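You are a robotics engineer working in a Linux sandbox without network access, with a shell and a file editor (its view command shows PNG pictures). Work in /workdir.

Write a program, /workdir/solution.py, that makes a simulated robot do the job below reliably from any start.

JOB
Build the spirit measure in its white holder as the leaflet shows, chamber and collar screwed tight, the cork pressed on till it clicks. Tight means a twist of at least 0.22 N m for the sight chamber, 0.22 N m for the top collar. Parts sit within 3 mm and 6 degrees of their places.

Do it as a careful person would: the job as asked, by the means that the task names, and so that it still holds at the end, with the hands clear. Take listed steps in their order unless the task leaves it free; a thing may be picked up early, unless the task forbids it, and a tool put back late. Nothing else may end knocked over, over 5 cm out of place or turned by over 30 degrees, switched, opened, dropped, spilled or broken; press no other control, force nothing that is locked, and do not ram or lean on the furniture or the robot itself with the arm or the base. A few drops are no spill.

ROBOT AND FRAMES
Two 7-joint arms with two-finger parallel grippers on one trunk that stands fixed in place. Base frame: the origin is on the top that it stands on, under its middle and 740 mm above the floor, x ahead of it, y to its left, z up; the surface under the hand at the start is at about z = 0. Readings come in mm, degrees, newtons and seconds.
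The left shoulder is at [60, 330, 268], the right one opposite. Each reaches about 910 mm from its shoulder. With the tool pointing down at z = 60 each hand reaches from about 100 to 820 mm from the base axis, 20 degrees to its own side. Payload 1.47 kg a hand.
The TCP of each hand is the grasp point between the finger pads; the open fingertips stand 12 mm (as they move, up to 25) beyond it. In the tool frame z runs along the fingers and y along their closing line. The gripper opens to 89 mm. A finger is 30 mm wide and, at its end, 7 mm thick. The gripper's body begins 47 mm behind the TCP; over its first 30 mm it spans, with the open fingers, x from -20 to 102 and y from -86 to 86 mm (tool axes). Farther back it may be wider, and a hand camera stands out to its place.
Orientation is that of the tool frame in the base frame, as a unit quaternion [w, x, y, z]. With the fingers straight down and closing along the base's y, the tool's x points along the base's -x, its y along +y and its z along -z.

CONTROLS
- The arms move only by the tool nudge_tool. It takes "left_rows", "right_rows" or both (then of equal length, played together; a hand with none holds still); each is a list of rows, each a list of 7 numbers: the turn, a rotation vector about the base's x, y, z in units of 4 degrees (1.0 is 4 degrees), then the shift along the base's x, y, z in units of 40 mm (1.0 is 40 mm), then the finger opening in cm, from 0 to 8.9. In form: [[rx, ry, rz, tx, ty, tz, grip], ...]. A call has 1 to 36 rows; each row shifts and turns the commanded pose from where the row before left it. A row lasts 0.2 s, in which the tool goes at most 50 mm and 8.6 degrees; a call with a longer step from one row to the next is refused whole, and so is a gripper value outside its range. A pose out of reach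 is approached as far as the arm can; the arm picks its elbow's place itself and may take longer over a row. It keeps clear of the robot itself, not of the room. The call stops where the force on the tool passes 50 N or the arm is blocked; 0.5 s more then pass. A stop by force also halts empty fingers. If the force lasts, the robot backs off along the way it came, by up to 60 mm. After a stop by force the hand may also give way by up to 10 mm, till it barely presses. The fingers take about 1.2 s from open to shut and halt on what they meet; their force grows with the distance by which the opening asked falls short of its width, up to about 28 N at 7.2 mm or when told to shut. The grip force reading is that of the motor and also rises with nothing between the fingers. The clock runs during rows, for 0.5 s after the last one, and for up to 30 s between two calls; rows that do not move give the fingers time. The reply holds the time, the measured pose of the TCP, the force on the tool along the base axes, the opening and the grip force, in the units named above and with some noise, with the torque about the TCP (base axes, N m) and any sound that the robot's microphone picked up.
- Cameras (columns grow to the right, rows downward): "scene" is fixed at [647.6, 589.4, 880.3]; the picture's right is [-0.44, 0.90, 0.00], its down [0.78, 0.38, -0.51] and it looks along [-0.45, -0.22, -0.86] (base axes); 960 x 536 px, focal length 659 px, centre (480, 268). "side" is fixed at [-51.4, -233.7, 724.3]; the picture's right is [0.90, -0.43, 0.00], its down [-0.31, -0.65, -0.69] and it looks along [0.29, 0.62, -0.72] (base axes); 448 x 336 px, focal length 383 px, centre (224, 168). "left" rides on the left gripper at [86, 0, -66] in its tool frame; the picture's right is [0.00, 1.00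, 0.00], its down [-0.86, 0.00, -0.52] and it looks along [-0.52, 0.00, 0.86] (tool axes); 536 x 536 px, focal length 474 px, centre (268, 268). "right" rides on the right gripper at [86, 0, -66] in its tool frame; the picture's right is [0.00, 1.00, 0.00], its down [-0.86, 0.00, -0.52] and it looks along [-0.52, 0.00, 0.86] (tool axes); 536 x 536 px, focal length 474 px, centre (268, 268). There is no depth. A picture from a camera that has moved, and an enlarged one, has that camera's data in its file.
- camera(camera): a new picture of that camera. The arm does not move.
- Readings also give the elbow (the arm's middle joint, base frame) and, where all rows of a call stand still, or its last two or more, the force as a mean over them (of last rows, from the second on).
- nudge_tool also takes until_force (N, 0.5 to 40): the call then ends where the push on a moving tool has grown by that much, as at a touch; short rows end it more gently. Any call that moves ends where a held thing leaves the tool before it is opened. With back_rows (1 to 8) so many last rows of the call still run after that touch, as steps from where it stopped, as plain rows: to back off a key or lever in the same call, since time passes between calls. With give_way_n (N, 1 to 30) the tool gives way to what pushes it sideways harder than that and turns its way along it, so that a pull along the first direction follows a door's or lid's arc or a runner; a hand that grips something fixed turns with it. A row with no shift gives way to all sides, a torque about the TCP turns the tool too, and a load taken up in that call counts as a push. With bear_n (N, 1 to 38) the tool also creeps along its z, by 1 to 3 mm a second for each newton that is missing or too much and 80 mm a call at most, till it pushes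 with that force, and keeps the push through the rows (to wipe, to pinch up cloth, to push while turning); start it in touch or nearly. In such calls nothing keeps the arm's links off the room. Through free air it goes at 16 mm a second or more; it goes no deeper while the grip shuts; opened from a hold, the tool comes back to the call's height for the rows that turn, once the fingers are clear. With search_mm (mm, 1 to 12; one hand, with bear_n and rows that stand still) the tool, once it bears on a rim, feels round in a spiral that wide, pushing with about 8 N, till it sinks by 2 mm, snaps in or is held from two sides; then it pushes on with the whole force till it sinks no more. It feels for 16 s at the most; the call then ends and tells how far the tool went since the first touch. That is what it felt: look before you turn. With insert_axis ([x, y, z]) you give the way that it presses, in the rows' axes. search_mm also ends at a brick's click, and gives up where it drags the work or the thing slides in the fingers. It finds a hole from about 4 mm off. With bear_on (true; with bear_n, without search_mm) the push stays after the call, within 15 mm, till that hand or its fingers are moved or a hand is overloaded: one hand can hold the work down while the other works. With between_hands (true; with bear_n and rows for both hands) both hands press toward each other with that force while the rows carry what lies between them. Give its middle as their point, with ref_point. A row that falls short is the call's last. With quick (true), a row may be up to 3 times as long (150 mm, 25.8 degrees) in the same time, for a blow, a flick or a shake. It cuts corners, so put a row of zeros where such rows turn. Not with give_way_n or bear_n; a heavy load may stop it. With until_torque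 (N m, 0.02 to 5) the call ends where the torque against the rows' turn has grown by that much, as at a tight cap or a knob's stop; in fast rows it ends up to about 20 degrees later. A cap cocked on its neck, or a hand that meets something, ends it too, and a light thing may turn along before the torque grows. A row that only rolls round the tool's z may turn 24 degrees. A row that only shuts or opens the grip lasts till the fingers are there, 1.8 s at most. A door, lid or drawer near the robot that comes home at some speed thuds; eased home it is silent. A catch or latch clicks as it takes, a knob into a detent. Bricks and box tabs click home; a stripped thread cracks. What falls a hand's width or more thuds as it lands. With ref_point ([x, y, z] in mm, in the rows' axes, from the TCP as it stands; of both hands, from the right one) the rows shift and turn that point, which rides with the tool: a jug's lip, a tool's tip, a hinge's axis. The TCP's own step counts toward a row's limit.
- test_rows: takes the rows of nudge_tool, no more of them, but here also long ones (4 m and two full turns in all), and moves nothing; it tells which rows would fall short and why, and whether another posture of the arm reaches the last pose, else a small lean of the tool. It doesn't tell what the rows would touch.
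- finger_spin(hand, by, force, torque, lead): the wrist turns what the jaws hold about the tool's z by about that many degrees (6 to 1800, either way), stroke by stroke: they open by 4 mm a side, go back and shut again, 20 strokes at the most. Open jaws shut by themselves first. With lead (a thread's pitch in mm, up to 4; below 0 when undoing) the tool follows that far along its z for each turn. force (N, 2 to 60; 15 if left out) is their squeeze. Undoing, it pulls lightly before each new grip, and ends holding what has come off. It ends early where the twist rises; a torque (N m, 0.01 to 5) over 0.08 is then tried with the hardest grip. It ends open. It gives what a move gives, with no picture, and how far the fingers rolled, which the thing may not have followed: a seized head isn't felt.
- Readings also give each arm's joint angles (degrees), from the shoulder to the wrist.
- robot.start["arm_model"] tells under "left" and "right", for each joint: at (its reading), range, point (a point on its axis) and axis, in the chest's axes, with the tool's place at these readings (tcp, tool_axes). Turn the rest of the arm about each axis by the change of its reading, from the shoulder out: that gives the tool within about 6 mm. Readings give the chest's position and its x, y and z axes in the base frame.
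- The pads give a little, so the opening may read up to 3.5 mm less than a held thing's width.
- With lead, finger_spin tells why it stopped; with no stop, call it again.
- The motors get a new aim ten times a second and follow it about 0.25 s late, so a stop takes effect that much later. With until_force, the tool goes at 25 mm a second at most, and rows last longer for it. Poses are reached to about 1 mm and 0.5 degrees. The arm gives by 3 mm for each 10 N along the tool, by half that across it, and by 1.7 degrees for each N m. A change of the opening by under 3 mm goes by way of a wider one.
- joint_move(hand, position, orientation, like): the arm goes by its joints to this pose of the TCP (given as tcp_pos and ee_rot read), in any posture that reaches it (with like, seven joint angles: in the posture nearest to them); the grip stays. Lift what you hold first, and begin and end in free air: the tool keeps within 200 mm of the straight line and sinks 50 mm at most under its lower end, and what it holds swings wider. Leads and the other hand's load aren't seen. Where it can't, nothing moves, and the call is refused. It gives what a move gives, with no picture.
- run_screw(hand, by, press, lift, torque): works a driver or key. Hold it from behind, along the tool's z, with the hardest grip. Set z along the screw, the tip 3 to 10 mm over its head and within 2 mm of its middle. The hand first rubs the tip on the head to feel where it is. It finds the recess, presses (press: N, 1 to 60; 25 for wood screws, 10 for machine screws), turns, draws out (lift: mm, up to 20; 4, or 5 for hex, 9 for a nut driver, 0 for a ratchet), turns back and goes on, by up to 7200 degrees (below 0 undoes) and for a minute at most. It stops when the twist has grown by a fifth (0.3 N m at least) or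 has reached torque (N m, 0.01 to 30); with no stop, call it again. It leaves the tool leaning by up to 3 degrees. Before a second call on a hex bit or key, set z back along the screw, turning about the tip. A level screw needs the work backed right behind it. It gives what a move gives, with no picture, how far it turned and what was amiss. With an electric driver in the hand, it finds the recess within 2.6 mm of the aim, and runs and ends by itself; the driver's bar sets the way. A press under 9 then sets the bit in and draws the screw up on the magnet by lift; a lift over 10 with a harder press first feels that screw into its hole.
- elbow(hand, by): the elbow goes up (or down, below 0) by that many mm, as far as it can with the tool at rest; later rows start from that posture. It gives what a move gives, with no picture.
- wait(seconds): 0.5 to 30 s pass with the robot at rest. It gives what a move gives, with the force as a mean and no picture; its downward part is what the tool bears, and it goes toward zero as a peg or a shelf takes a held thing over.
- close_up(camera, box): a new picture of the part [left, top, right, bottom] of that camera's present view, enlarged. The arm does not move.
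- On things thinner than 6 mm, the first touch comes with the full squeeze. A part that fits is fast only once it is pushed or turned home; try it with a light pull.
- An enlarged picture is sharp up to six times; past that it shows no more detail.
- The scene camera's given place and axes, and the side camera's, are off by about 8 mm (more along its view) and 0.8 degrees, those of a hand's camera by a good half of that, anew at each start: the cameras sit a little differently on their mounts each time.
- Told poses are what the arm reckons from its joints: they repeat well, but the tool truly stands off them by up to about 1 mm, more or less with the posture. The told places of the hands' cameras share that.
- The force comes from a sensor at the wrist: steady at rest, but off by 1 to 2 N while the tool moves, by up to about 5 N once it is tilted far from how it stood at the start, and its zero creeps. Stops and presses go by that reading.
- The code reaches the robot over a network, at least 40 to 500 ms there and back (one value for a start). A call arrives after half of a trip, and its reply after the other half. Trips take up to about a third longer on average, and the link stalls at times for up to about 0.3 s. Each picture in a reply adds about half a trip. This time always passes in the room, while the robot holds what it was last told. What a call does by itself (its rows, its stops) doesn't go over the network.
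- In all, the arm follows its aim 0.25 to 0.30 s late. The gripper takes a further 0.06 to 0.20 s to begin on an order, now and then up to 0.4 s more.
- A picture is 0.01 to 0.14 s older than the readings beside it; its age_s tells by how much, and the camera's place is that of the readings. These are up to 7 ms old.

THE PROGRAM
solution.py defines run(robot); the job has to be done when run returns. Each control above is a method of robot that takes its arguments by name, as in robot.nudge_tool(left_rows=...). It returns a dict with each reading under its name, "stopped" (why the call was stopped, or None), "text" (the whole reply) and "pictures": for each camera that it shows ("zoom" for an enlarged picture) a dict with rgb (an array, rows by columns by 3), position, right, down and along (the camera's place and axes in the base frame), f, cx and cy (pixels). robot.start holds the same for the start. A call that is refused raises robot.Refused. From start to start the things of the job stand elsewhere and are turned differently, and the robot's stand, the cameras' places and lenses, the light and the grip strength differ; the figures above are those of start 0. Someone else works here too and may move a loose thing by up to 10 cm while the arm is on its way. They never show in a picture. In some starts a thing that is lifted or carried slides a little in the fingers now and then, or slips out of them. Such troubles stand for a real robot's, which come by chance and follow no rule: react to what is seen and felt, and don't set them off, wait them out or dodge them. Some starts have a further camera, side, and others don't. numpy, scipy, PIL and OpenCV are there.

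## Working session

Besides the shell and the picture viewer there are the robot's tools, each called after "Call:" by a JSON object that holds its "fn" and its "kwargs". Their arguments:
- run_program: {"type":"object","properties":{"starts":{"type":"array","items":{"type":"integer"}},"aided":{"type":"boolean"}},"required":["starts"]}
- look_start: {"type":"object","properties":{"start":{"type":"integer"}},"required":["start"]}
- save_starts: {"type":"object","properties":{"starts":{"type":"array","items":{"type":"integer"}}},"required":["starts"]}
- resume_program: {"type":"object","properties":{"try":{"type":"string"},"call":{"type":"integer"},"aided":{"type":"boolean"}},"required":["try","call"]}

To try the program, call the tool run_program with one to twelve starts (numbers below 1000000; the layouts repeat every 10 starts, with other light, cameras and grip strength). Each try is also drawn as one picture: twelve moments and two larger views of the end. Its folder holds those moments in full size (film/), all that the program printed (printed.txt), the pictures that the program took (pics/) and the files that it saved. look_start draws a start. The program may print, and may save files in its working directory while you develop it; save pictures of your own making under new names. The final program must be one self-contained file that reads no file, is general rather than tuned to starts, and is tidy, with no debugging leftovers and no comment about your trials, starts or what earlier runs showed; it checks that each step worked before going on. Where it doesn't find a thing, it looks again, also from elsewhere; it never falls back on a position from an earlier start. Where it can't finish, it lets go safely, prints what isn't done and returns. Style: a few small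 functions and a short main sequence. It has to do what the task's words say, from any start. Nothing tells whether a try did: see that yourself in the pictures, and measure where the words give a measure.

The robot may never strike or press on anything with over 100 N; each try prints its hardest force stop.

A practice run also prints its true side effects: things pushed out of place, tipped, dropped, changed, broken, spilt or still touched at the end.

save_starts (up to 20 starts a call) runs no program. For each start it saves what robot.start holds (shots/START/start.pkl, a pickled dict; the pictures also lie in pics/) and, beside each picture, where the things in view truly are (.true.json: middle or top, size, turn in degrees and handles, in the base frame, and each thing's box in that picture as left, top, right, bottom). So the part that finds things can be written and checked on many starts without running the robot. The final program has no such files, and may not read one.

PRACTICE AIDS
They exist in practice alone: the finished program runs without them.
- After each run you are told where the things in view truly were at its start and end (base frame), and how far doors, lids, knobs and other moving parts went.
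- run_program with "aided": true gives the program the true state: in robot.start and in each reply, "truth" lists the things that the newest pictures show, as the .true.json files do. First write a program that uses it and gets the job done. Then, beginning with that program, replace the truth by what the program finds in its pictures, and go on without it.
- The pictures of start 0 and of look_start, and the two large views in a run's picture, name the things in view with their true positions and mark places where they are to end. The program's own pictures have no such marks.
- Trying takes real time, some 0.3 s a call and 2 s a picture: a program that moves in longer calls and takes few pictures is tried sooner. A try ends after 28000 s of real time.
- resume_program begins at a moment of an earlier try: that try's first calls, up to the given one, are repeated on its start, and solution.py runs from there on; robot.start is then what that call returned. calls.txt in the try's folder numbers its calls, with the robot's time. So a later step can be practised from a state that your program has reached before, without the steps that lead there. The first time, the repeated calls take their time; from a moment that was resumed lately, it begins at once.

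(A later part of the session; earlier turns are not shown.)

Call:
{"fn": "run_program", "kwargs": {"starts": [155,156,157,158,159,153], "aided": true}}

```text
start 155: the program ran to its end; ended at 2223 s after 736 calls; force stops 0; side effects: none; picture: runs/049_start155/film.png
truly, at the start (base frame, mm): valve body middle [137.0, 519.0, 30.0], turned -98.0 degrees; valve spring middle [363.0, 798.0, 13.0], turned 42.0 degrees; plunger middle [356.0, 554.0, 25.0], turned -173.0 degrees; chamber seal middle [182.0, 737.0, 21.0], turned 1.0 degrees; chamber seal middle [183.0, 658.0, 21.0], turned 1.0 degrees; size ring middle [55.0, 780.0, 6.0], turned 16.0 degrees; sight chamber middle [341.0, 468.0, 34.0], turned -158.0 degrees; top collar middle [17.0, 547.0, 27.0], turned -166.0 degrees; bottle cork middle [344.0, 303.0, 13.0], turned -99.0 degrees; shaker leaflet middle [509.0, -30.0, 133.0], turned -90.0 degrees; small shaker middle [200.0, -3.0, 68.0], turned -90.0 degrees; drying board middle [222.0, 698.0, 16.0], turned -89.0 degrees; neck seal middle [285.0, -152.0, 9.0], turned 0.0 degrees; shaker mat middle [205.0, 185.0, 3.0], turned -90.0 degrees; divider middle [330.0, 895.0, 34.0], turned 180.0 degrees; divider rest middle [330.0, 895.0, 10.0], turned 180.0 degrees
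truly, at the end (base frame, mm): valve body middle [160.0, 488.0, 26.0], turned 81.0 degrees; valve spring middle [363.0, 798.0, 13.0], turned 42.0 degrees; plunger middle [356.0, 554.0, 25.0], turned -173.0 degrees; chamber seal middle [182.0, 737.0, 21.0], turned 1.0 degrees; chamber seal middle [183.0, 658.0, 21.0], turned 1.0 degrees; size ring middle [55.0, 780.0, 6.0], turned 16.0 degrees; sight chamber middle [341.0, 468.0, 34.0], turned -158.0 degrees; top collar middle [17.0, 547.0, 27.0], turned -166.0 degrees; bottle cork middle [344.0, 303.0, 13.0], turned -99.0 degrees; small shaker middle [200.0, -3.0, 68.0], turned -90.0 degrees; neck seal middle [285.0, -152.0, 9.0], turned 0.0 degrees; shaker tray middle [235.0, -230.0, 7.0], turned -90.0 degrees; mixing ball middle [285.0, -308.0, 26.0], turned 0.0 degrees; shaker leaflet middle [509.0, -30.0, 133.0], turned -90.0 degrees; shaker mat middle [205.0, 185.0, 3.0], turned -90.0 degrees
Setback: INJECTED drop of valve body path 0.21
Setback: the valve body was not found
Setback: the valve body was not found
Setback: the valve body was not found
Setback: the valve body was not found
Not done: valve body, spring, plunger, lower seal, sight chamber, upper seal, top collar, size ring, cork
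t=2223 real=3360 calls=736

start 156: the program ran to its end; ended at 1790 s after 942 calls; force stops 0; side effects: none; picture: runs/049_start156/film.png
truly, at the start (base frame, mm): valve body middle [247.0, 273.0, 30.0], turned -141.0 degrees; valve spring middle [328.0, 352.0, 19.0], turned -17.0 degrees; plunger middle [252.0, 406.0, 25.0], turned -168.0 degrees; chamber seal middle [144.0, 579.0, 21.0], turned 24.0 degrees; chamber seal middle [176.0, 506.0, 21.0], turned 24.0 degrees; size ring middle [176.0, 383.0, 6.0], turned 47.0 degrees; sight chamber middle [395.0, 276.0, 34.0], turned 160.0 degrees; top collar middle [405.0, 395.0, 27.0], turned 37.0 degrees; bottle cork middle [352.0, 169.0, 13.0], turned -128.0 degrees; linen organiser middle [152.0, 910.0, 18.0], turned -180.0 degrees; drying board middle [197.0, 558.0, 16.0], turned -66.0 degrees; shaker mat middle [255.0, 35.0, 3.0], turned -90.0 degrees; small shaker middle [250.0, -153.0, 68.0], turned -90.0 degrees; divider middle [380.0, 745.0, 34.0], turned 180.0 degrees; shaker leaflet middle [559.0, -180.0, 133.0], turned -90.0 degrees; divider rest middle [380.0, 745.0, 10.0], turned 180.0 degrees
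truly, at the end (base frame, mm): valve body middle [311.0, 401.0, 36.0], turned -89.0 degrees; valve spring middle [304.0, 401.0, 65.0], turned -2.0 degrees; plunger middle [304.0, 402.0, 83.0], turned -138.0 degrees; chamber seal middle [305.0, 400.0, 49.0], turned 44.0 degrees; chamber seal middle [304.0, 400.0, 105.0], turned -36.0 degrees; size ring middle [176.0, 383.0, 6.0], turned 47.0 degrees; sight chamber middle [305.0, 400.0, 86.0], turned 88.0 degrees; top collar middle [453.0, 427.0, 16.0], turned 108.0 degrees; bottle cork middle [352.0, 169.0, 13.0], turned -128.0 degrees; measure leaflet middle [578.0, 396.0, 133.0], turned -92.0 degrees; grip block middle [335.0, -380.0, 61.0], turned -90.0 degrees; mixing ball middle [335.0, -458.0, 26.0], turned 0.0 degrees; drying board middle [197.0, 558.0, 16.0], turned -66.0 degrees; shaker tray middle [285.0, -380.0, 7.0], turned -90.0 degrees; divider middle [380.0, 745.0, 34.0], turned 180.0 degrees; neck seal middle [335.0, -302.0, 9.0], turned 0.0 degrees
Setback: the spring does not go onto the valve body
Setback: INJECTED drop of lower seal path 0.52
Setback: the lower seal is not in the fingers
Setback: INJECTED drop of top collar path 0.79
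Setback: the top collar cannot be reached
Setback: the top collar cannot be reached
Setback: the top collar cannot be reached
Setback: the top collar cannot be reached
Setback: the top collar cannot be reached
Setback: the top collar cannot be reached
Setback: the top collar cannot be reached
Setback: the top collar cannot be reached
Setback: the top collar cannot be reached
Setback: the top collar cannot be reached
Not done: top collar, size ring, cork
t=1790 real=1977 calls=942

start 157: the program ran to its end; ended at 1961 s after 677 calls; force stops 0; side effects: none; picture: runs/049_start157/film.png
truly, at the start (base frame, mm): valve body middle [233.0, 292.0, 30.0], turned 52.0 degrees; valve spring middle [240.0, 416.0, 7.0], turned -90.0 degrees; plunger middle [141.0, 580.0, 25.0], turned -48.0 degrees; chamber seal middle [256.0, 618.0, 21.0], turned -4.0 degrees; chamber seal middle [251.0, 538.0, 21.0], turned -4.0 degrees; size ring middle [381.0, 249.0, 6.0], turned -134.0 degrees; sight chamber middle [430.0, 426.0, 34.0], turned -102.0 degrees; top collar middle [415.0, 336.0, 27.0], turned 47.0 degrees; bottle cork middle [180.0, 213.0, 13.0], turned 12.0 degrees; shaker leaflet middle [559.0, -180.0, 133.0], turned -90.0 degrees; measure leaflet middle [599.0, 396.0, 133.0], turned -89.0 degrees; drying board middle [293.0, 576.0, 16.0], turned -94.0 degrees; shaker mat middle [255.0, 35.0, 3.0], turned -90.0 degrees; small shaker middle [250.0, -153.0, 68.0], turned -90.0 degrees; divider middle [380.0, 745.0, 34.0], turned 180.0 degrees
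truly, at the end (base frame, mm): valve body middle [207.0, 291.0, 26.0], turned -147.0 degrees; valve spring middle [240.0, 416.0, 7.0], turned -90.0 degrees; plunger middle [141.0, 580.0, 25.0], turned -48.0 degrees; chamber seal middle [256.0, 618.0, 21.0], turned -4.0 degrees; chamber seal middle [251.0, 538.0, 21.0], turned -4.0 degrees; size ring middle [381.0, 249.0, 6.0], turned -134.0 degrees; sight chamber middle [430.0, 426.0, 34.0], turned -102.0 degrees; top collar middle [415.0, 336.0, 27.0], turned 47.0 degrees; bottle cork middle [180.0, 213.0, 13.0], turned 12.0 degrees; drying board middle [293.0, 576.0, 16.0], turned -94.0 degrees; measure leaflet middle [599.0, 396.0, 133.0], turned -89.0 degrees; grip block middle [335.0, -380.0, 61.0], turned -90.0 degrees; mixing ball middle [335.0, -458.0, 26.0], turned 0.0 degrees; divider middle [380.0, 745.0, 34.0], turned 180.0 degrees; shaker tray middle [285.0, -380.0, 7.0], turned -90.0 degrees; divider rest middle [380.0, 745.0, 10.0], turned 180.0 degrees
Setback: INJECTED drop of valve body path 0.24
Setback: the valve body was not found
Setback: the valve body was not found
Setback: the valve body was not found
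Setback: the valve body was not found
Not done: valve body, spring, plunger, lower seal, sight chamber, upper seal, top collar, size ring, cork
t=1961 real=2897 calls=677

start 158: the program ran to its end; ended at 1674 s after 734 calls; force stops 0; side effects: none; picture: runs/049_start158/film.png
truly, at the start (base frame, mm): valve body middle [115.0, 614.0, 30.0], turned 0.0 degrees; valve spring middle [96.0, 419.0, 13.0], turned 78.0 degrees; plunger middle [141.0, 491.0, 25.0], turned -172.0 degrees; chamber seal middle [225.0, 653.0, 21.0], turned 8.0 degrees; chamber seal middle [236.0, 574.0, 21.0], turned 8.0 degrees; size ring middle [437.0, 436.0, 6.0], turned 60.0 degrees; sight chamber middle [248.0, 317.0, 34.0], turned -178.0 degrees; top collar middle [181.0, 345.0, 27.0], turned 107.0 degrees; bottle cork middle [395.0, 325.0, 13.0], turned -6.0 degrees; shaker mat middle [255.0, 85.0, 3.0], turned -90.0 degrees; small shaker middle [250.0, -103.0, 68.0], turned -90.0 degrees; shaker leaflet middle [559.0, -130.0, 133.0], turned -90.0 degrees; linen organiser middle [152.0, 960.0, 18.0], turned -180.0 degrees; drying board middle [270.0, 619.0, 16.0], turned -82.0 degrees; measure leaflet middle [592.0, 353.0, 133.0], turned -89.0 degrees; divider middle [380.0, 795.0, 34.0], turned 180.0 degrees
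truly, at the end (base frame, mm): valve body middle [312.0, 451.0, 36.0], turned -89.0 degrees; valve spring middle [306.0, 450.0, 65.0], turned 9.0 degrees; plunger middle [306.0, 450.0, 83.0], turned -126.0 degrees; chamber seal middle [305.0, 450.0, 105.0], turned 8.0 degrees; chamber seal middle [306.0, 451.0, 49.0], turned 54.0 degrees; size ring middle [305.0, 450.0, 134.0], turned 105.0 degrees; sight chamber middle [305.0, 450.0, 86.0], turned -71.0 degrees; top collar middle [305.0, 450.0, 135.0], turned 145.0 degrees; bottle cork middle [305.0, 450.0, 153.0], turned 39.0 degrees; drying board middle [270.0, 620.0, 16.0], turned -82.0 degrees; measure leaflet middle [592.0, 353.0, 133.0], turned -89.0 degrees; grip block middle [335.0, -330.0, 61.0], turned -90.0 degrees; mixing ball middle [335.0, -408.0, 26.0], turned 0.0 degrees; divider middle [380.0, 795.0, 34.0], turned 180.0 degrees; shaker tray middle [285.0, -330.0, 7.0], turned -90.0 degrees; divider rest middle [380.0, 795.0, 10.0], turned 180.0 degrees
Setback: INJECTED drop of valve body path 0.63
Setback: INJECTED drop of spring path 0.61
Setback: INJECTED drop of sight chamber path 0.33
Setback: INJECTED drop of top collar board
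t=1674 real=1724 calls=734

start 159: the program ran to its end; ended at 1601 s after 855 calls; force stops 0; side effects: none; picture: runs/049_start159/film.png
truly, at the start (base frame, mm): valve body middle [158.0, 483.0, 30.0], turned 83.0 degrees; valve spring middle [340.0, 266.0, 13.0], turned -83.0 degrees; plunger middle [374.0, 675.0, 25.0], turned 167.0 degrees; chamber seal middle [262.0, 585.0, 21.0], turned 13.0 degrees; chamber seal middle [281.0, 507.0, 21.0], turned 13.0 degrees; size ring middle [322.0, 204.0, 6.0], turned 96.0 degrees; sight chamber middle [434.0, 415.0, 34.0], turned 73.0 degrees; top collar middle [233.0, 225.0, 27.0], turned 135.0 degrees; bottle cork middle [428.0, 323.0, 13.0], turned 81.0 degrees; shaker leaflet middle [559.0, -180.0, 133.0], turned -90.0 degrees; linen organiser middle [152.0, 910.0, 18.0], turned -180.0 degrees; shaker mat middle [255.0, 35.0, 3.0], turned -90.0 degrees; measure leaflet middle [589.0, 321.0, 133.0], turned -94.0 degrees; divider middle [380.0, 745.0, 34.0], turned 180.0 degrees; drying board middle [310.0, 555.0, 16.0], turned -77.0 degrees; divider rest middle [380.0, 745.0, 10.0], turned 180.0 degrees
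truly, at the end (base frame, mm): valve body middle [311.0, 401.0, 36.0], turned -89.0 degrees; valve spring middle [305.0, 400.0, 65.0], turned -112.0 degrees; plunger middle [354.0, 709.0, 9.0], turned 11.0 degrees; chamber seal middle [262.0, 585.0, 21.0], turned 13.0 degrees; chamber seal middle [140.0, 569.0, 3.0], turned 133.0 degrees; size ring middle [322.0, 204.0, 6.0], turned 96.0 degrees; sight chamber middle [434.0, 415.0, 34.0], turned 73.0 degrees; top collar middle [233.0, 225.0, 27.0], turned 135.0 degrees; bottle cork middle [428.0, 323.0, 13.0], turned 81.0 degrees; divider middle [380.0, 745.0, 34.0], turned 180.0 degrees; divider rest middle [380.0, 745.0, 10.0], turned 180.0 degrees; drying board middle [310.0, 555.0, 16.0], turned -77.0 degrees; straw cup middle [513.0, 750.0, 35.0], turned 0.0 degrees; linen organiser middle [152.0, 910.0, 18.0], turned -180.0 degrees; grip block middle [335.0, -380.0, 61.0], turned -90.0 degrees; mixing ball middle [335.0, -458.0, 26.0], turned 0.0 degrees
Setback: INJECTED drop of valve body path 0.29
Setback: INJECTED drop of plunger path 0.29
Setback: the plunger cannot be reached
Setback: the plunger cannot be reached
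Setback: the plunger cannot be reached
Setback: the plunger cannot be reached
Setback: the plunger cannot be reached
Setback: the plunger cannot be reached
Setback: the plunger cannot be reached
Setback: the spring cannot be reached
Setback: the plunger cannot be reached
Setback: the plunger cannot be reached
Setback: the plunger cannot be reached
Setback: the plunger cannot be reached
Not done: plunger, lower seal, sight chamber, upper seal, top collar, size ring, cork
t=1601 real=1949 calls=855

start 153: the program ran to its end; ended at 1817 s after 876 calls; force stops 0; side effects: none; picture: runs/049_start153/film.png
truly, at the start (base frame, mm): valve body middle [371.0, 240.0, 30.0], turned -103.0 degrees; valve spring middle [232.0, 281.0, 13.0], turned 61.0 degrees; plunger middle [366.0, 477.0, 25.0], turned 156.0 degrees; chamber seal middle [222.0, 433.0, 21.0], turned 1.0 degrees; chamber seal middle [224.0, 353.0, 21.0], turned 1.0 degrees; size ring middle [159.0, 109.0, 6.0], turned -174.0 degrees; sight chamber middle [176.0, -11.0, 34.0], turned -133.0 degrees; top collar middle [37.0, 179.0, 27.0], turned -21.0 degrees; bottle cork middle [223.0, 229.0, 13.0], turned -46.0 degrees; measure leaflet middle [578.0, 154.0, 133.0], turned -96.0 degrees; divider middle [380.0, 545.0, 34.0], turned 180.0 degrees; divider rest middle [380.0, 545.0, 10.0], turned 180.0 degrees; straw cup middle [513.0, 550.0, 35.0], turned 0.0 degrees; drying board middle [263.0, 393.0, 16.0], turned -89.0 degrees; green polishing cloth middle [649.0, 617.0, 14.0], its own corners [[731.0, 545.0, 5.0], [714.0, 698.0, 2.0], [568.0, 692.0, 1.0], [579.0, 538.0, 1.0]], 37% lying open; shaker mat middle [255.0, -165.0, 3.0], turned -90.0 degrees
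truly, at the end (base frame, mm): valve body middle [311.0, 200.0, 36.0], turned -89.0 degrees; valve spring middle [305.0, 201.0, 65.0], turned 22.0 degrees; plunger middle [305.0, 200.0, 83.0], turned 123.0 degrees; chamber seal middle [305.0, 200.0, 49.0], turned -43.0 degrees; chamber seal middle [305.0, 200.0, 105.0], turned -44.0 degrees; size ring middle [305.0, 200.0, 134.0], turned 21.0 degrees; sight chamber middle [305.0, 200.0, 86.0], turned 38.0 degrees; top collar middle [305.0, 200.0, 135.0], turned -74.0 degrees; bottle cork middle [305.0, 200.0, 153.0], turned -60.0 degrees; grip block middle [335.0, -580.0, 61.0], turned -90.0 degrees; measure leaflet middle [578.0, 154.0, 133.0], turned -96.0 degrees; drying board middle [263.0, 393.0, 16.0], turned -89.0 degrees; neck seal middle [335.0, -502.0, 9.0], turned 0.0 degrees; small shaker middle [250.0, -353.0, 68.0], turned -90.0 degrees; mixing ball middle [335.0, -658.0, 26.0], turned 0.0 degrees; shaker tray middle [285.0, -580.0, 7.0], turned -90.0 degrees
Setback: INJECTED drop of valve body path 0.45
Setback: the valve body is no longer where it was
Setback: the valve body is no longer where it was
Setback: INJECTED drop of spring board
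Setback: INJECTED drop of plunger path 0.81
Setback: the plunger is no longer where it was
Setback: INJECTED drop of size ring board
t=1816 real=1951 calls=876
```

```bash
cd /workdir && export OMP_NUM_THREADS=1 && python3 an/lost.py '049*' | cut -c1-120; for s in 155 157; do grep -aE "INJECT|^LOCATE|SEARCH valve body|FIT inspect.*valve body" runs/049_start$s/log.txt | sed -E 's/\[[0-9.,]{30,}\]/[..]/' | cut -c1-170 | sed -n '5,14p'; done
```

```text
049_start153 survey_149.pkl valve body [413. 255.  16.] 104 [-34.0, 67.0] rel holder [108.  55.]
049_start153 survey_423.pkl spring [269. 442.  23.] 0 [10.0, 36.0] rel holder [-36. 242.]
049_start153 survey_514.pkl plunger [283. 297.   9.] 90 [-3.0, 21.0] rel holder [-22.  97.]
049_start153 survey_815.pkl size ring [258. 400.  16.] 0 [10.0, 21.0] rel holder [-47. 200.]
049_start155 survey_141.pkl valve body [160. 488.  26.] 116 [-23.0, 74.0] rel holder [-95. -62.]
049_start156 survey_283.pkl lower seal [228. 487.  12.] 29 [-4.0, 28.0] rel holder [-77.  87.]
049_start156 survey_510.pkl top collar [453. 427.  16.] 111 [-20.0, 51.0] rel holder [148.  27.]
049_start157 survey_136.pkl valve body [207. 291.  26.] 116 [-23.0, 74.0] rel holder [ -98. -109.]
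049_start158 survey_137.pkl valve body [193. 513.  16.] 104 [-34.0, 67.0] rel holder [-112.   63.]
049_start158 survey_300.pkl spring [325. 288.   7.] 90 [-3.0, 18.0] rel holder [  20. -162.]
049_start158 survey_475.pkl sight chamber [125. 258.  19.] 90 [-3.0, 41.0] rel holder [-180. -192.]
049_start158 survey_643.pkl top collar [294. 604.  37.] 0 [10.0, 64.0] rel holder [-11. 154.]
049_start159 survey_137.pkl valve body [213. 513.  34.] 12 [-5.0, 73.0] rel holder [-92. 113.]
049_start159 survey_252.pkl plunger [354. 709.   9.] 93 [-4.0, 23.0] rel holder [ 49. 309.]
INJECT valve body path 0.21 [165.8 557.5  82.7]
  TROUBLE in add: INJECTED drop of valve body path 0.21
LOCATE holder call 109 t=237 real=327
  SEARCH valve body [(0.5, 166, 482, 0), (0.46, 146, 482, 103), (0.39, 142, 502, 0), (0.37, 158, 462, 0)]
  FIT inspect[..] valve body v29 m=0.22 p=[134.9 485.3  19.2] d=[-31.1   3.3  19.2] lean=93.9 yaw=91 ERR=[  4.7  -0.5 -13.7] tilt=116
  FIT inspect[..] valve body v31 m=0.25 p=[135.8 507.3  38.3] d=[ 0.9 22.  19.1] lean=123.2 yaw=61 ERR=[-7.3  3.3 -7.7] tilt=116
  FIT inspect[..] valve body v33 m=0.23 p=[169.3 487.5  30.7] d=[ 37.1 -18.4   2.6] lean=106.1 yaw=44 ERR=[-13.6  15.   -8.5] tilt=116
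  FIT inspect[..] valve body v35 m=0.23 p=[162.9 478.8  38.4] d=[-6.4 -8.7  7.7] lean=119.4 yaw=21 ERR=[-12.4   9.5  -6.5] tilt=116
  FIT inspect[..] valve body v37 m=0.22 p=[144.5 520.5  34.7] d=[ 2.5 18.5 34.7] lean=110.2 yaw=50 ERR=[ 2.7 12.5 -5.7] tilt=116
  FIT inspect[..] valve body v39 m=0.28 p=[146.3 515.3  29.1] d=[ 1.8 -5.2 -5.6] lean=110.7 yaw=52 ERR=[  4.3   7.4 -11.8] tilt=116
INJECT valve body path 0.24 [264.9 330.3  74.8]
  TROUBLE in add: INJECTED drop of valve body path 0.24
LOCATE holder call 103 t=219 real=314
  SEARCH valve body [(0.48, 200, 286, 0), (0.39, 216, 272, 0), (0.38, 182, 270, 0), (0.37, 226, 298, 0)]
  FIT inspect[..] valve body v29 m=0.25 p=[211.2 269.9  28.6] d=[ 11.2 -16.1  28.6] lean=105.9 yaw=-177 ERR=[-10.    5.9  -1.1] tilt=116
  FIT inspect[..] valve body v31 m=0.28 p=[208.2 269.4  32.2] d=[-3.  -0.6  3.6] lean=93.0 yaw=-154 ERR=[-17.3   2.5  10.1] tilt=116
  FIT inspect[..] valve body v33 m=0.24 p=[209.2 305.   30.1] d=[-6.8 33.  30.1] lean=104.5 yaw=46 ERR=[18.2 -9.  -8.4] tilt=116
  FIT inspect[..] valve body v35 m=0.29 p=[217.2 291.6  36.7] d=[  8.  -13.4   6.6] lean=126.7 yaw=34 ERR=[ 20.4 -19.7 -10. ] tilt=116
  FIT inspect[..] valve body v37 m=0.20 p=[209.  247.9  13.6] d=[ 27.  -22.1  13.6] lean=78.4 yaw=-24 ERR=[-17.5 -22.8  -0.1] tilt=116
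  FIT inspect[..] valve body v39 m=0.24 p=[213.  278.1  23.3] d=[ 4.  30.2  9.7] lean=80.7 yaw=-92 ERR=[-23.8 -17.7   2.6] tilt=116
```

View /tmp/a.png

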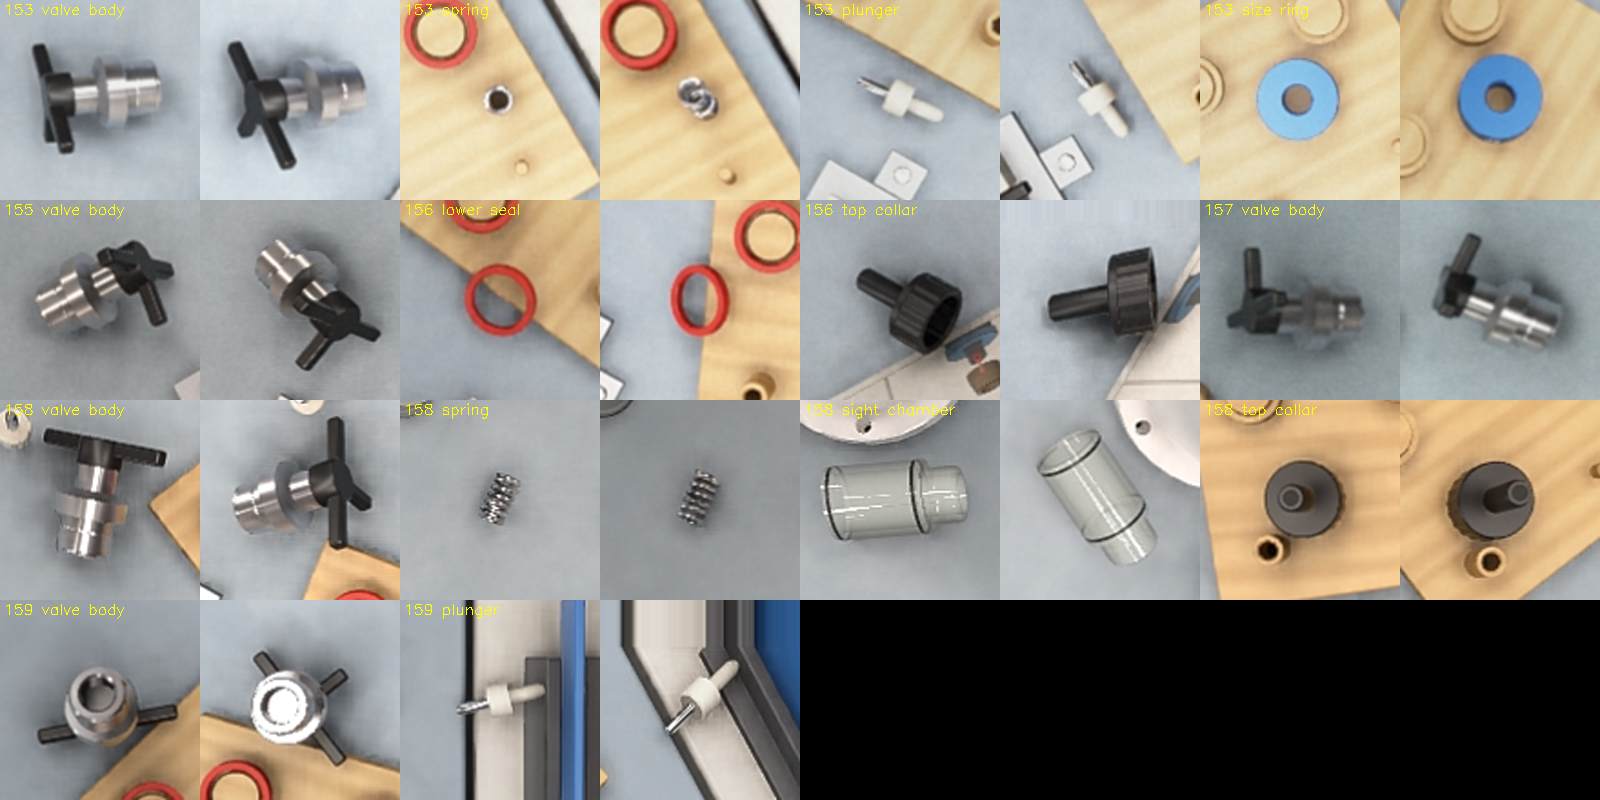

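```bash
cd /workdir && export OMP_NUM_THREADS=1 && cat an/hit.py; grep -a -n "^ADD spring" runs/049_start156/log.txt | head -2; awk '/^ADD spring/{f=1} f{print; n++} /^LOCATE/{if(f)exit}' runs/049_start156/log.txt | sed -E 's/\[[0-9.,]{20,}\]/[..]/' | cut -c1-175 | grep -av "close" | head -70
```

```text
exec(open('/workdir/an/d0.py').read())
def wedge_gap(P,L):
    Q=(P-np.r_[L['centre'][:2],0])@turn(2,L['yaw']+90); x,y,z=Q[...,0]+96.5,Q[...,1],Q[...,2]
    return np.max([np.abs(y)-210,(z-1.373*x)/1.70,x-193,z-265],0)
arm=Arm(FakeRobot().start,'left')
for d in sorted(glob.glob(f'/workdir/runs/{sys.argv[1]}')):
    run=d.split('/')[-1]; T=pickle.load(open(surveys(run)[0],'rb'))['truth']; Ls=[x for x in T if 'leaflet' in x['name']]; q=None; out=[]; least=999; ctx=''
    for l in open(d+'/log.txt',errors='ignore'):
        if l.startswith('  SEARCH'): ctx=l.strip()[:130]
        m=re.search(r'#(\d+) (\d+)s joint.*gap=([\d.]+).*? q=\[([^\]]*)\]',l)
        if not m:
            if re.search(r'#\d+ \d+s (nudge|finge)',l): q=None
            continue
        q2=np.array(m[4].split(),float)
        if q is not None and int(m[1])>4:
            _,_,_,p,R=arm.frames(np.linspace(q,q2,30)); S=gripper(float(m[3])); P=p[:,None]+S[:,:3]@R.transpose(0,2,1)
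            for L in Ls:
                g=wedge_gap(P,L)-S[:,3]; least=min(least,g.min())
                if g.min()<3 and len(out)<2:
                    i,k=np.unravel_index(g.argmin(),g.shape); out.append(f"   #{m[1]} t={m[2]} {L['name']} gap {g.min():.0f} at leg {i}/29, leaflet frame {((P[i,k]-np.r_[L['centre'][:2],0])@turn(2,L['yaw']+90)).round()} | {ctx}")
        q=q2
    print(run,'least',round(least)); [print(o) for o in out]
101:ADD spring call 105 t=235 real=336
198:ADD spring call 189 t=391 real=540
ADD spring call 105 t=235 real=336
TAKE spring call 105 t=235 real=336
    #106 238s nudge  p=[313.1 405.7 148.2] lean=20 yaw=-143 gap=30.0 g=0.0 F=[ 0.1 -0.2 -0.4]    
    #107 241s joint  p=[319.7 379.7 137. ] lean=18 yaw=160 gap=30.0 g=0.1 F=[-0.1 -0.2 -0.1] q=[-19 -25  -2 156  14  61 -49]   
    #108 243s joint  p=[324.4 363.  127.6] lean=20 yaw=105 gap=30.0 g=0.0 F=[-0.1 -0.2 -0.3] q=[ -19  -32   -2  165   24   52 -112]   
PICK spring call 109 t=243 real=343
    #110 247s nudge 5 p=[327.5 351.1  54.2] lean=20 yaw=105 gap=30.0 g=0.1 F=[ 0.1 -0.4 -0.1]    
  FIT pick spring v29 m=0.46 p=[328.7 351.8  -0.5] d=[ 0.9  0.2 -0.5] lean=0.0 yaw=55 ERR=[ 0.7 -0.2 -6.5] tilt=0
    #112 248s nudge  p=[329.6 350.1  49.9] lean=20 yaw=105 gap=30.0 g=0.1 F=[-0.2 -0.3 -0.2]    
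    #113 250s nudge 4 p=[329.3 349.7  43.7] lean=20 yaw=105 gap=30.0 g=0.1 F=[-0.2  0.  -0.4]    
    #114 251s nudge  p=[329.2 349.7  43.7] lean=20 yaw=105 gap=15.6 g=17.0 F=[-0.2 -0.1 -0.2]    
    #115 253s nudge  p=[328.9 349.7  57.7] lean=20 yaw=105 gap=15.6 g=17.1 F=[-0.1  0.  -0.3]    
    #116 255s nudge  p=[325.8 360.9 126.8] lean=20 yaw=105 gap=15.6 g=17.4 F=[ 0.4 -0.2 -0.5]    
  FIT check_grip spring v30 m=0.41 p=[325.5 363.3  82.5] d=[-0.  -0.1 -0. ] lean=0.6 yaw=51 ERR=[ 0.7 -0.7 -6.5] tilt=0
  FIT check_grip spring v31 m=0.45 p=[325.5 365.5  86.8] d=[0.3 0.2 0. ] lean=2.8 yaw=66 ERR=[ 0.4  0.9 -2.2] tilt=0
  SLID spring [-0.2 -0.7 -4.5] 2.8
PUT_ON spring call 117 t=255 real=353
    #118 257s joint  p=[304.5 402.1 135.5] lean=23 yaw=105 gap=15.6 g=17.0 F=[0. 0. 0.] q=[ -23  -31  -11  162   19   58 -117]   
  FIT check_grip spring v32 m=0.61 p=[303.8 403.3  98.6] d=[-0.1 -0.2 -0.2] lean=2.6 yaw=25 ERR=[1.  0.8 0.6] tilt=3
  SLID spring [ 2.   0.  -2.9] 2.5
    #121 260s nudge 4 p=[305.1 397.8 110.6] lean=20 yaw=105 gap=15.6 g=17.0 F=[ 0.2 -0.2 -0.3]    
  FIT check_grip spring v33 m=0.66 p=[304.9 400.5  73.2] d=[-0.  -0.1 -0.1] lean=0.4 yaw=8 ERR=[0.9 0.6 0.2] tilt=0
  FIT sight_base valve body v34 m=0.59 p=[305.5 400.4   6.1] d=[0.5 0.4 0.1] lean=0.4 yaw=0 ERR=[0.1 0.5 0. ] tilt=0
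    #123 261s nudge 4 p=[306.2 397.9 106.4] lean=20 yaw=105 gap=15.6 g=17.5 F=[ 0.   0.  -0.2]    
    #124 262s nudge 4 p=[305.8 398.1 101.6] lean=20 yaw=105 gap=15.6 g=17.8 F=[ 0.  -0.5 -0.3]    
    #125 266s nudge 4 p=[305.6 397.7  94.8] lean=20 yaw=105 gap=15.6 g=16.7 F=[-0.3 -0.5  0.5]  stopped in row 12 (left hand): the force on the tool changed by as much as was 
  LOWER spring [0.1 0.1] [-0.5 -0.1] 5.5
    #126 267s nudge 4 p=[307.1 398.3 111.3] lean=20 yaw=105 gap=15.6 g=17.0 F=[-0.1  0.   0. ]    
  FIT check_grip spring v35 m=0.67 p=[306.6 401.2  73.7] d=[-0. -0. -0.] lean=0.1 yaw=-1 ERR=[ 0.6  0.2 -0.3] tilt=0
  FIT sight_base valve body v36 m=0.64 p=[305.4 400.4   6.1] d=[-0.1  0.   0.1] lean=0.3 yaw=0 ERR=[-0.1  0.5  0.1] tilt=0
    #128 269s nudge 4 p=[306.4 397.2 107.8] lean=20 yaw=105 gap=15.6 g=17.5 F=[ 0.1 -0.1 -0.2]    
    #129 270s nudge 4 p=[306.4 397.3 101.6] lean=20 yaw=105 gap=15.6 g=17.0 F=[ 0.  -0.3 -0.3]    
    #130 273s nudge 4 p=[306.4 397.4  94.9] lean=20 yaw=105 gap=15.6 g=17.4 F=[-0.6 -0.2  0.7]  stopped in row 10 (left hand): the force on the tool changed by as much as was 
  LOWER spring [ 0.5 -0.5] [ 0.5 -0.3] 5.4
    #131 275s nudge 4 p=[306.5 398.  111.4] lean=20 yaw=105 gap=15.6 g=17.4 F=[-0.1  0.  -0.3]    
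  FIT check_grip spring v37 m=0.67 p=[306.  400.8  73.4] d=[-0. -0.  0.] lean=0.2 yaw=-5 ERR=[-0.  -0.2 -0.6] tilt=0
  FIT sight_base valve body v38 m=0.66 p=[305.7 400.2   5.9] d=[ 0.3 -0.3 -0.1] lean=0.2 yaw=1 ERR=[ 0.2  0.3 -0.1] tilt=0
    #133 276s nudge 4 p=[306.1 398.  107.2] lean=20 yaw=105 gap=15.6 g=17.1 F=[-0.1  0.  -0.3]    
    #134 277s nudge 4 p=[306.  397.8 101.1] lean=20 yaw=105 gap=15.6 g=17.1 F=[ 0.  -0.3 -0.3]    
    #135 280s nudge 4 p=[306.3 398.   94.9] lean=20 yaw=105 gap=15.6 g=16.9 F=[-0.2 -0.1  0.4]  stopped in row 10 (left hand): the force on the tool changed by as much as was 
  LOWER spring [0.  0.5] [0.2 0.5] 5.3
  TROUBLE in put_on: the spring does not go onto the valve body
  TROUBLE in add: the spring does not go onto the valve body
LET_GO  call 135 t=280 real=382
    #136 281s nudge  p=[304.8 404.9 134.7] lean=20 yaw=105 gap=15.6 g=16.7 F=[ 0.3 -0.2 -0.1]    
SET_DOWN  call 136 t=281 real=384
    #137 283s joint  p=[375.6 543.5 175.2] lean=20 yaw=90 gap=15.6 g=17.0 F=[-0.3 -0.2 -0.6] q=[ -60   -3   17  129   17   69 -141]   
    #138 285s joint  p=[375.4 527.6  87.2] lean=20 yaw=90 gap=15.6 g=17.2 F=[-0.2 -0.4 -0.2] q=[ -43    4    3  137   19   53 -143]   
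  FIT check_grip spring v39 m=0.63 p=[375.5 530.5  49.5] d=[ 0.  0. -0.] lean=0.2 yaw=-17 ERR=[ 0.5  0.5 -0.5] tilt=0
    #141 287s nudge 3 p=[375.4 519.5  61.8] lean=20 yaw=90 gap=15.6 g=16.5 F=[ 0.  -0.2 -0.4]    
    #142 289s nudge 3 p=[375.6 519.8  41.4] lean=20 yaw=90 gap=15.6 g=17.1 F=[ 0.2 -0.2 -0.3]    
    #143 291s nudge 3 p=[375.7 519.8  37.4] lean=20 yaw=90 gap=15.6 g=16.9 F=[-0.1 -0.3  0. ]  stopped in row 7 (left hand): the force on the tool changed by as much as was as
    #144 292s nudge  p=[375.7 519.8  37.4] lean=20 yaw=90 gap=29.6 g=0.0 F=[-0.1 -0.3 -0.1]    
    #145 294s nudge  p=[375.  532.3 111.7] lean=20 yaw=90 gap=29.6 g=0.2 F=[ 0.  -0.1 -0.5]    
LOCATE holder call 145 t=294 real=398
```

```bash
cd /workdir && export OMP_NUM_THREADS=1 && grep -ah "SEARCH spring\|FIT inspect.*spring" runs/049_start156/log.txt runs/048_start146/log.txt runs/047_start136/log.txt runs/044_start126/log.txt | cut -c1-290; grep -ah "FIT inspect.*spring" runs/04[4789]*/log.txt | sed -E 's/\[[0-9.,]{10,}\]//' | awk '{print $5,$6,$7,$8,$9,$(NF-3),$(NF-2),$(NF-1),$NF}' | grep -v "m=0.[0-2]" | cut -c1-80 | head -50
```

```text
  SEARCH spring [(0.26, 328, 350, 0), (0.21, 220, 268, 90), (0.2, 258, 298, 90), (0.2, 324, 358, 0)]
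  FIT inspect[0.48,0.46,0.45,0.4,0.4,0.5,0.23,0.21,0.22,0.21,0.2,0.21,0.19,0.22,0.23,0.23,0.22,0.2,0.23,0.21,0.22,0.22,0.21,0.23,0.24,0.24,0.24,0.23,0.21,0.23,0.5,0.51,0.51,0.5,0.47,0.5] spring v21 m=0.51 p=[327.8 351.6   2. ] d=[-0.2  1.6  2. ] lean=0.4 yaw=55 ERR=[-0.1 -0.3 -4. ] tilt=0
  SEARCH spring [(0.6, 374, 522, 0), (0.31, 288, 380, 0), (0.3, 330, 398, 0), (0.28, 280, 418, 0)]
  FIT inspect[0.65,0.63,0.52,0.64,0.52,0.64,0.65,0.62,0.49,0.51,0.54,0.64] spring v44 m=0.65 p=[375.8 522.3  -0.7] d=[-0.4 -0.3 -0.7] lean=0.2 yaw=-11 ERR=[-0.2  0.3 -0.7] tilt=0
  SEARCH spring [(0.27, 326, 352, 0), (0.21, 390, 378, 0), (0.21, 220, 270, 90), (0.18, 224, -242, 90)]
  FIT inspect[0.66,0.66,0.66,0.51,0.48,0.44,0.27,0.23,0.24,0.25,0.25,0.24,0.22,0.2,0.24,0.22,0.22,0.22,0.26,0.26,0.25,0.26,0.26,0.25,0.2,0.2,0.18,0.22,0.2,0.2,0.66,0.66,0.5,0.5,0.51,0.64] spring v21 m=0.66 p=[327.7 352.3   6.4] d=[1.7 0.3 0.4] lean=0.2 yaw=10 ERR=[-0.2  0.3  0.4] tilt=0
  SEARCH spring [(0.25, 326, 352, 0), (0.22, 220, 268, 90), (0.2, 226, -244, 90), (0.2, 388, 380, 0)]
  FIT inspect[0.64,0.65,0.66,0.48,0.48,0.48,0.2,0.2,0.19,0.2,0.19,0.21,0.19,0.2,0.19,0.25,0.22,0.25,0.22,0.23,0.22,0.25,0.23,0.22,0.22,0.25,0.25,0.26,0.22,0.24,0.64,0.65,0.5,0.49,0.48,0.63] spring v21 m=0.65 p=[327.9 351.8   5.9] d=[ 1.9 -0.2 -0.1] lean=0.1 yaw=17 ERR=[-0.1 -0.2 -0.1] tilt
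  SEARCH spring [(0.26, 326, 352, 0), (0.22, 220, 268, 90), (0.19, 260, 300, 0), (0.18, 226, -242, 90)]
  FIT inspect[0.65,0.65,0.66,0.52,0.49,0.45,0.2,0.21,0.24,0.21,0.18,0.22,0.24,0.23,0.23,0.22,0.24,0.21,0.24,0.23,0.25,0.24,0.23,0.22,0.66,0.66,0.51,0.51,0.49,0.64] spring v21 m=0.66 p=[327.8 351.7   6.2] d=[ 1.8 -0.3  0.2] lean=0.1 yaw=17 ERR=[-0.2 -0.3  0.2] tilt=0
m=0.64 p=[225.1 560.2 0.5] d=[1.1 0.1 -0.8 0.5] tilt=0
m=0.62 p=[162.4 524.4 0.7] d=[2.4 0.4 -0.5 0.7] tilt=0
m=0.62 p=[363.7 797.7 0.2] d=[-0.3 0.7 -0.4 0.2] tilt=0
m=0.66 p=[327.8 351.7 6.2] d=[ ERR=[-0.2 -0.3 0.2] tilt=0
m=0.60 p=[253.3 415.4 6.7] d=[ 0.3 -0.5 -0.4] tilt=90
m=0.64 p=[ 1.7 453.2 7.2] 0.8 -0.4 0.1] tilt=90
m=0.61 p=[ 95.7 419.2 0.5] ERR=[-0.2 0.2 0.5] tilt=0
m=0.62 p=[340.1 265.7 0.6] d=[ 0.1 -0.3 0.6] tilt=0
m=0.65 p=[327.9 351.8 5.9] d=[ ERR=[-0.1 -0.2 -0.1] tilt=0
m=0.55 p=[252.7 415.4 6.7] d=[-0.5 ERR=[-0.3 -0.6 -0.4] tilt=90
m=0.59 p=[ 96.7 419.6 -0.2] 0.7 0.6 -0.2] tilt=0
m=0.61 p=[339.1 265.5 0.3] d=[ ERR=[-0.8 -0.5 0.3] tilt=0
m=0.63 p=[195.6 595.5 0.7] d=[-0.4 ERR=[-0.4 0.5 0.7] tilt=0
m=0.66 p=[357.1 608.5 0.4] d=[1.1 0.1 -0.5 0.4] tilt=0
m=0.62 p=[416.8 564.9 0. ] -0.1 0. ] tilt=0
m=0.64 p=[433.2 634.5 -0. ] -0.5 -0. ] tilt=0
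m=0.64 p=[232.3 280.9 -0.3] d=[ 0.3 -0.1 -0.3] tilt=0
m=0.61 p=[225.4 561.1 0.5] d=[1.4 ERR=[0.4 0.1 0.5] tilt=0
m=0.65 p=[362.8 796.6 -0. ] -1.4 -0. ] tilt=0
m=0.65 p=[454.1 807.1 -0.2] d=[ ERR=[-0.9 -0.9 -0.2] tilt=0
m=0.66 p=[327.7 352.3 6.4] d=[1.7 ERR=[-0.2 0.3 0.4] tilt=0
m=0.61 p=[225.6 415.4 7.3] d=[-1.2 ERR=[-1.4 -0.6 0.4] tilt=90
m=0.64 p=[232.8 280.8 -0.3] d=[ 0.9 -0.2 -0.3] tilt=0
m=0.65 p=[268.8 441.3 9.8] d=[ ERR=[-0.2 -0.6 -0.2] tilt=0
m=0.65 p=[362.9 798.2 -0.2] d=[ ERR=[-0.2 0.2 -0.2] tilt=0
m=0.63 p=[362.9 798. -0.4] d=[ ERR=[-0.2 -0. -0.4] tilt=0
m=0.63 p=[362.8 798. -0.2] d=[-0. ERR=[-0.1 -0.1 -0.2] tilt=0
m=0.65 p=[362.6 797.9 0.2] d=[-0.2 ERR=[-0.4 -0.1 0.2] tilt=0
m=0.64 p=[362.8 798.2 -0. ] 0.2 -0. ] tilt=0
m=0.51 p=[327.8 351.6 2. ] -0.3 -4. ] tilt=0
m=0.65 p=[375.8 522.3 -0.7] d=[-0.4 ERR=[-0.2 0.3 -0.7] tilt=0
m=0.59 p=[227.2 415.7 6.9] d=[-26. -0.4 0. ] tilt=90
m=0.59 p=[227. 415.7 7.2] d=[-0.1 0. -0.3 0.3] tilt=90
m=0.52 p=[227.6 415.3 6.4] d=[ 0.6 -0.7 -0.5] tilt=90
m=0.60 p=[226.7 416.1 6.7] d=[-0.9 ERR=[-0.3 -0. -0.3] tilt=90
m=0.57 p=[227.2 415.7 7.7] d=[ 0.2 -0.4 0.6] tilt=90
m=0.61 p=[ 95.8 419.7 0. 0.7 0. ] tilt=0
m=0.61 p=[ 96.1 419.9 0.2] ERR=[0.2 0.9 0.2] tilt=0
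m=0.62 p=[326.1 275.3 7.8] d=[ ERR=[-0.1 0.3 0.9] tilt=90
m=0.64 p=[340.4 266.2 0.1] d=[0.4 ERR=[0.3 0.2 0.1] tilt=0
m=0.37 p=[290.3 413.9 18.6] d=[-7. ERR=[-14.9 26. -51.3] tilt=0
m=0.58 p=[284.4 412.3 17.7] d=[-5.9 ERR=[-20.7 23.5 -53.8] tilt=0
```

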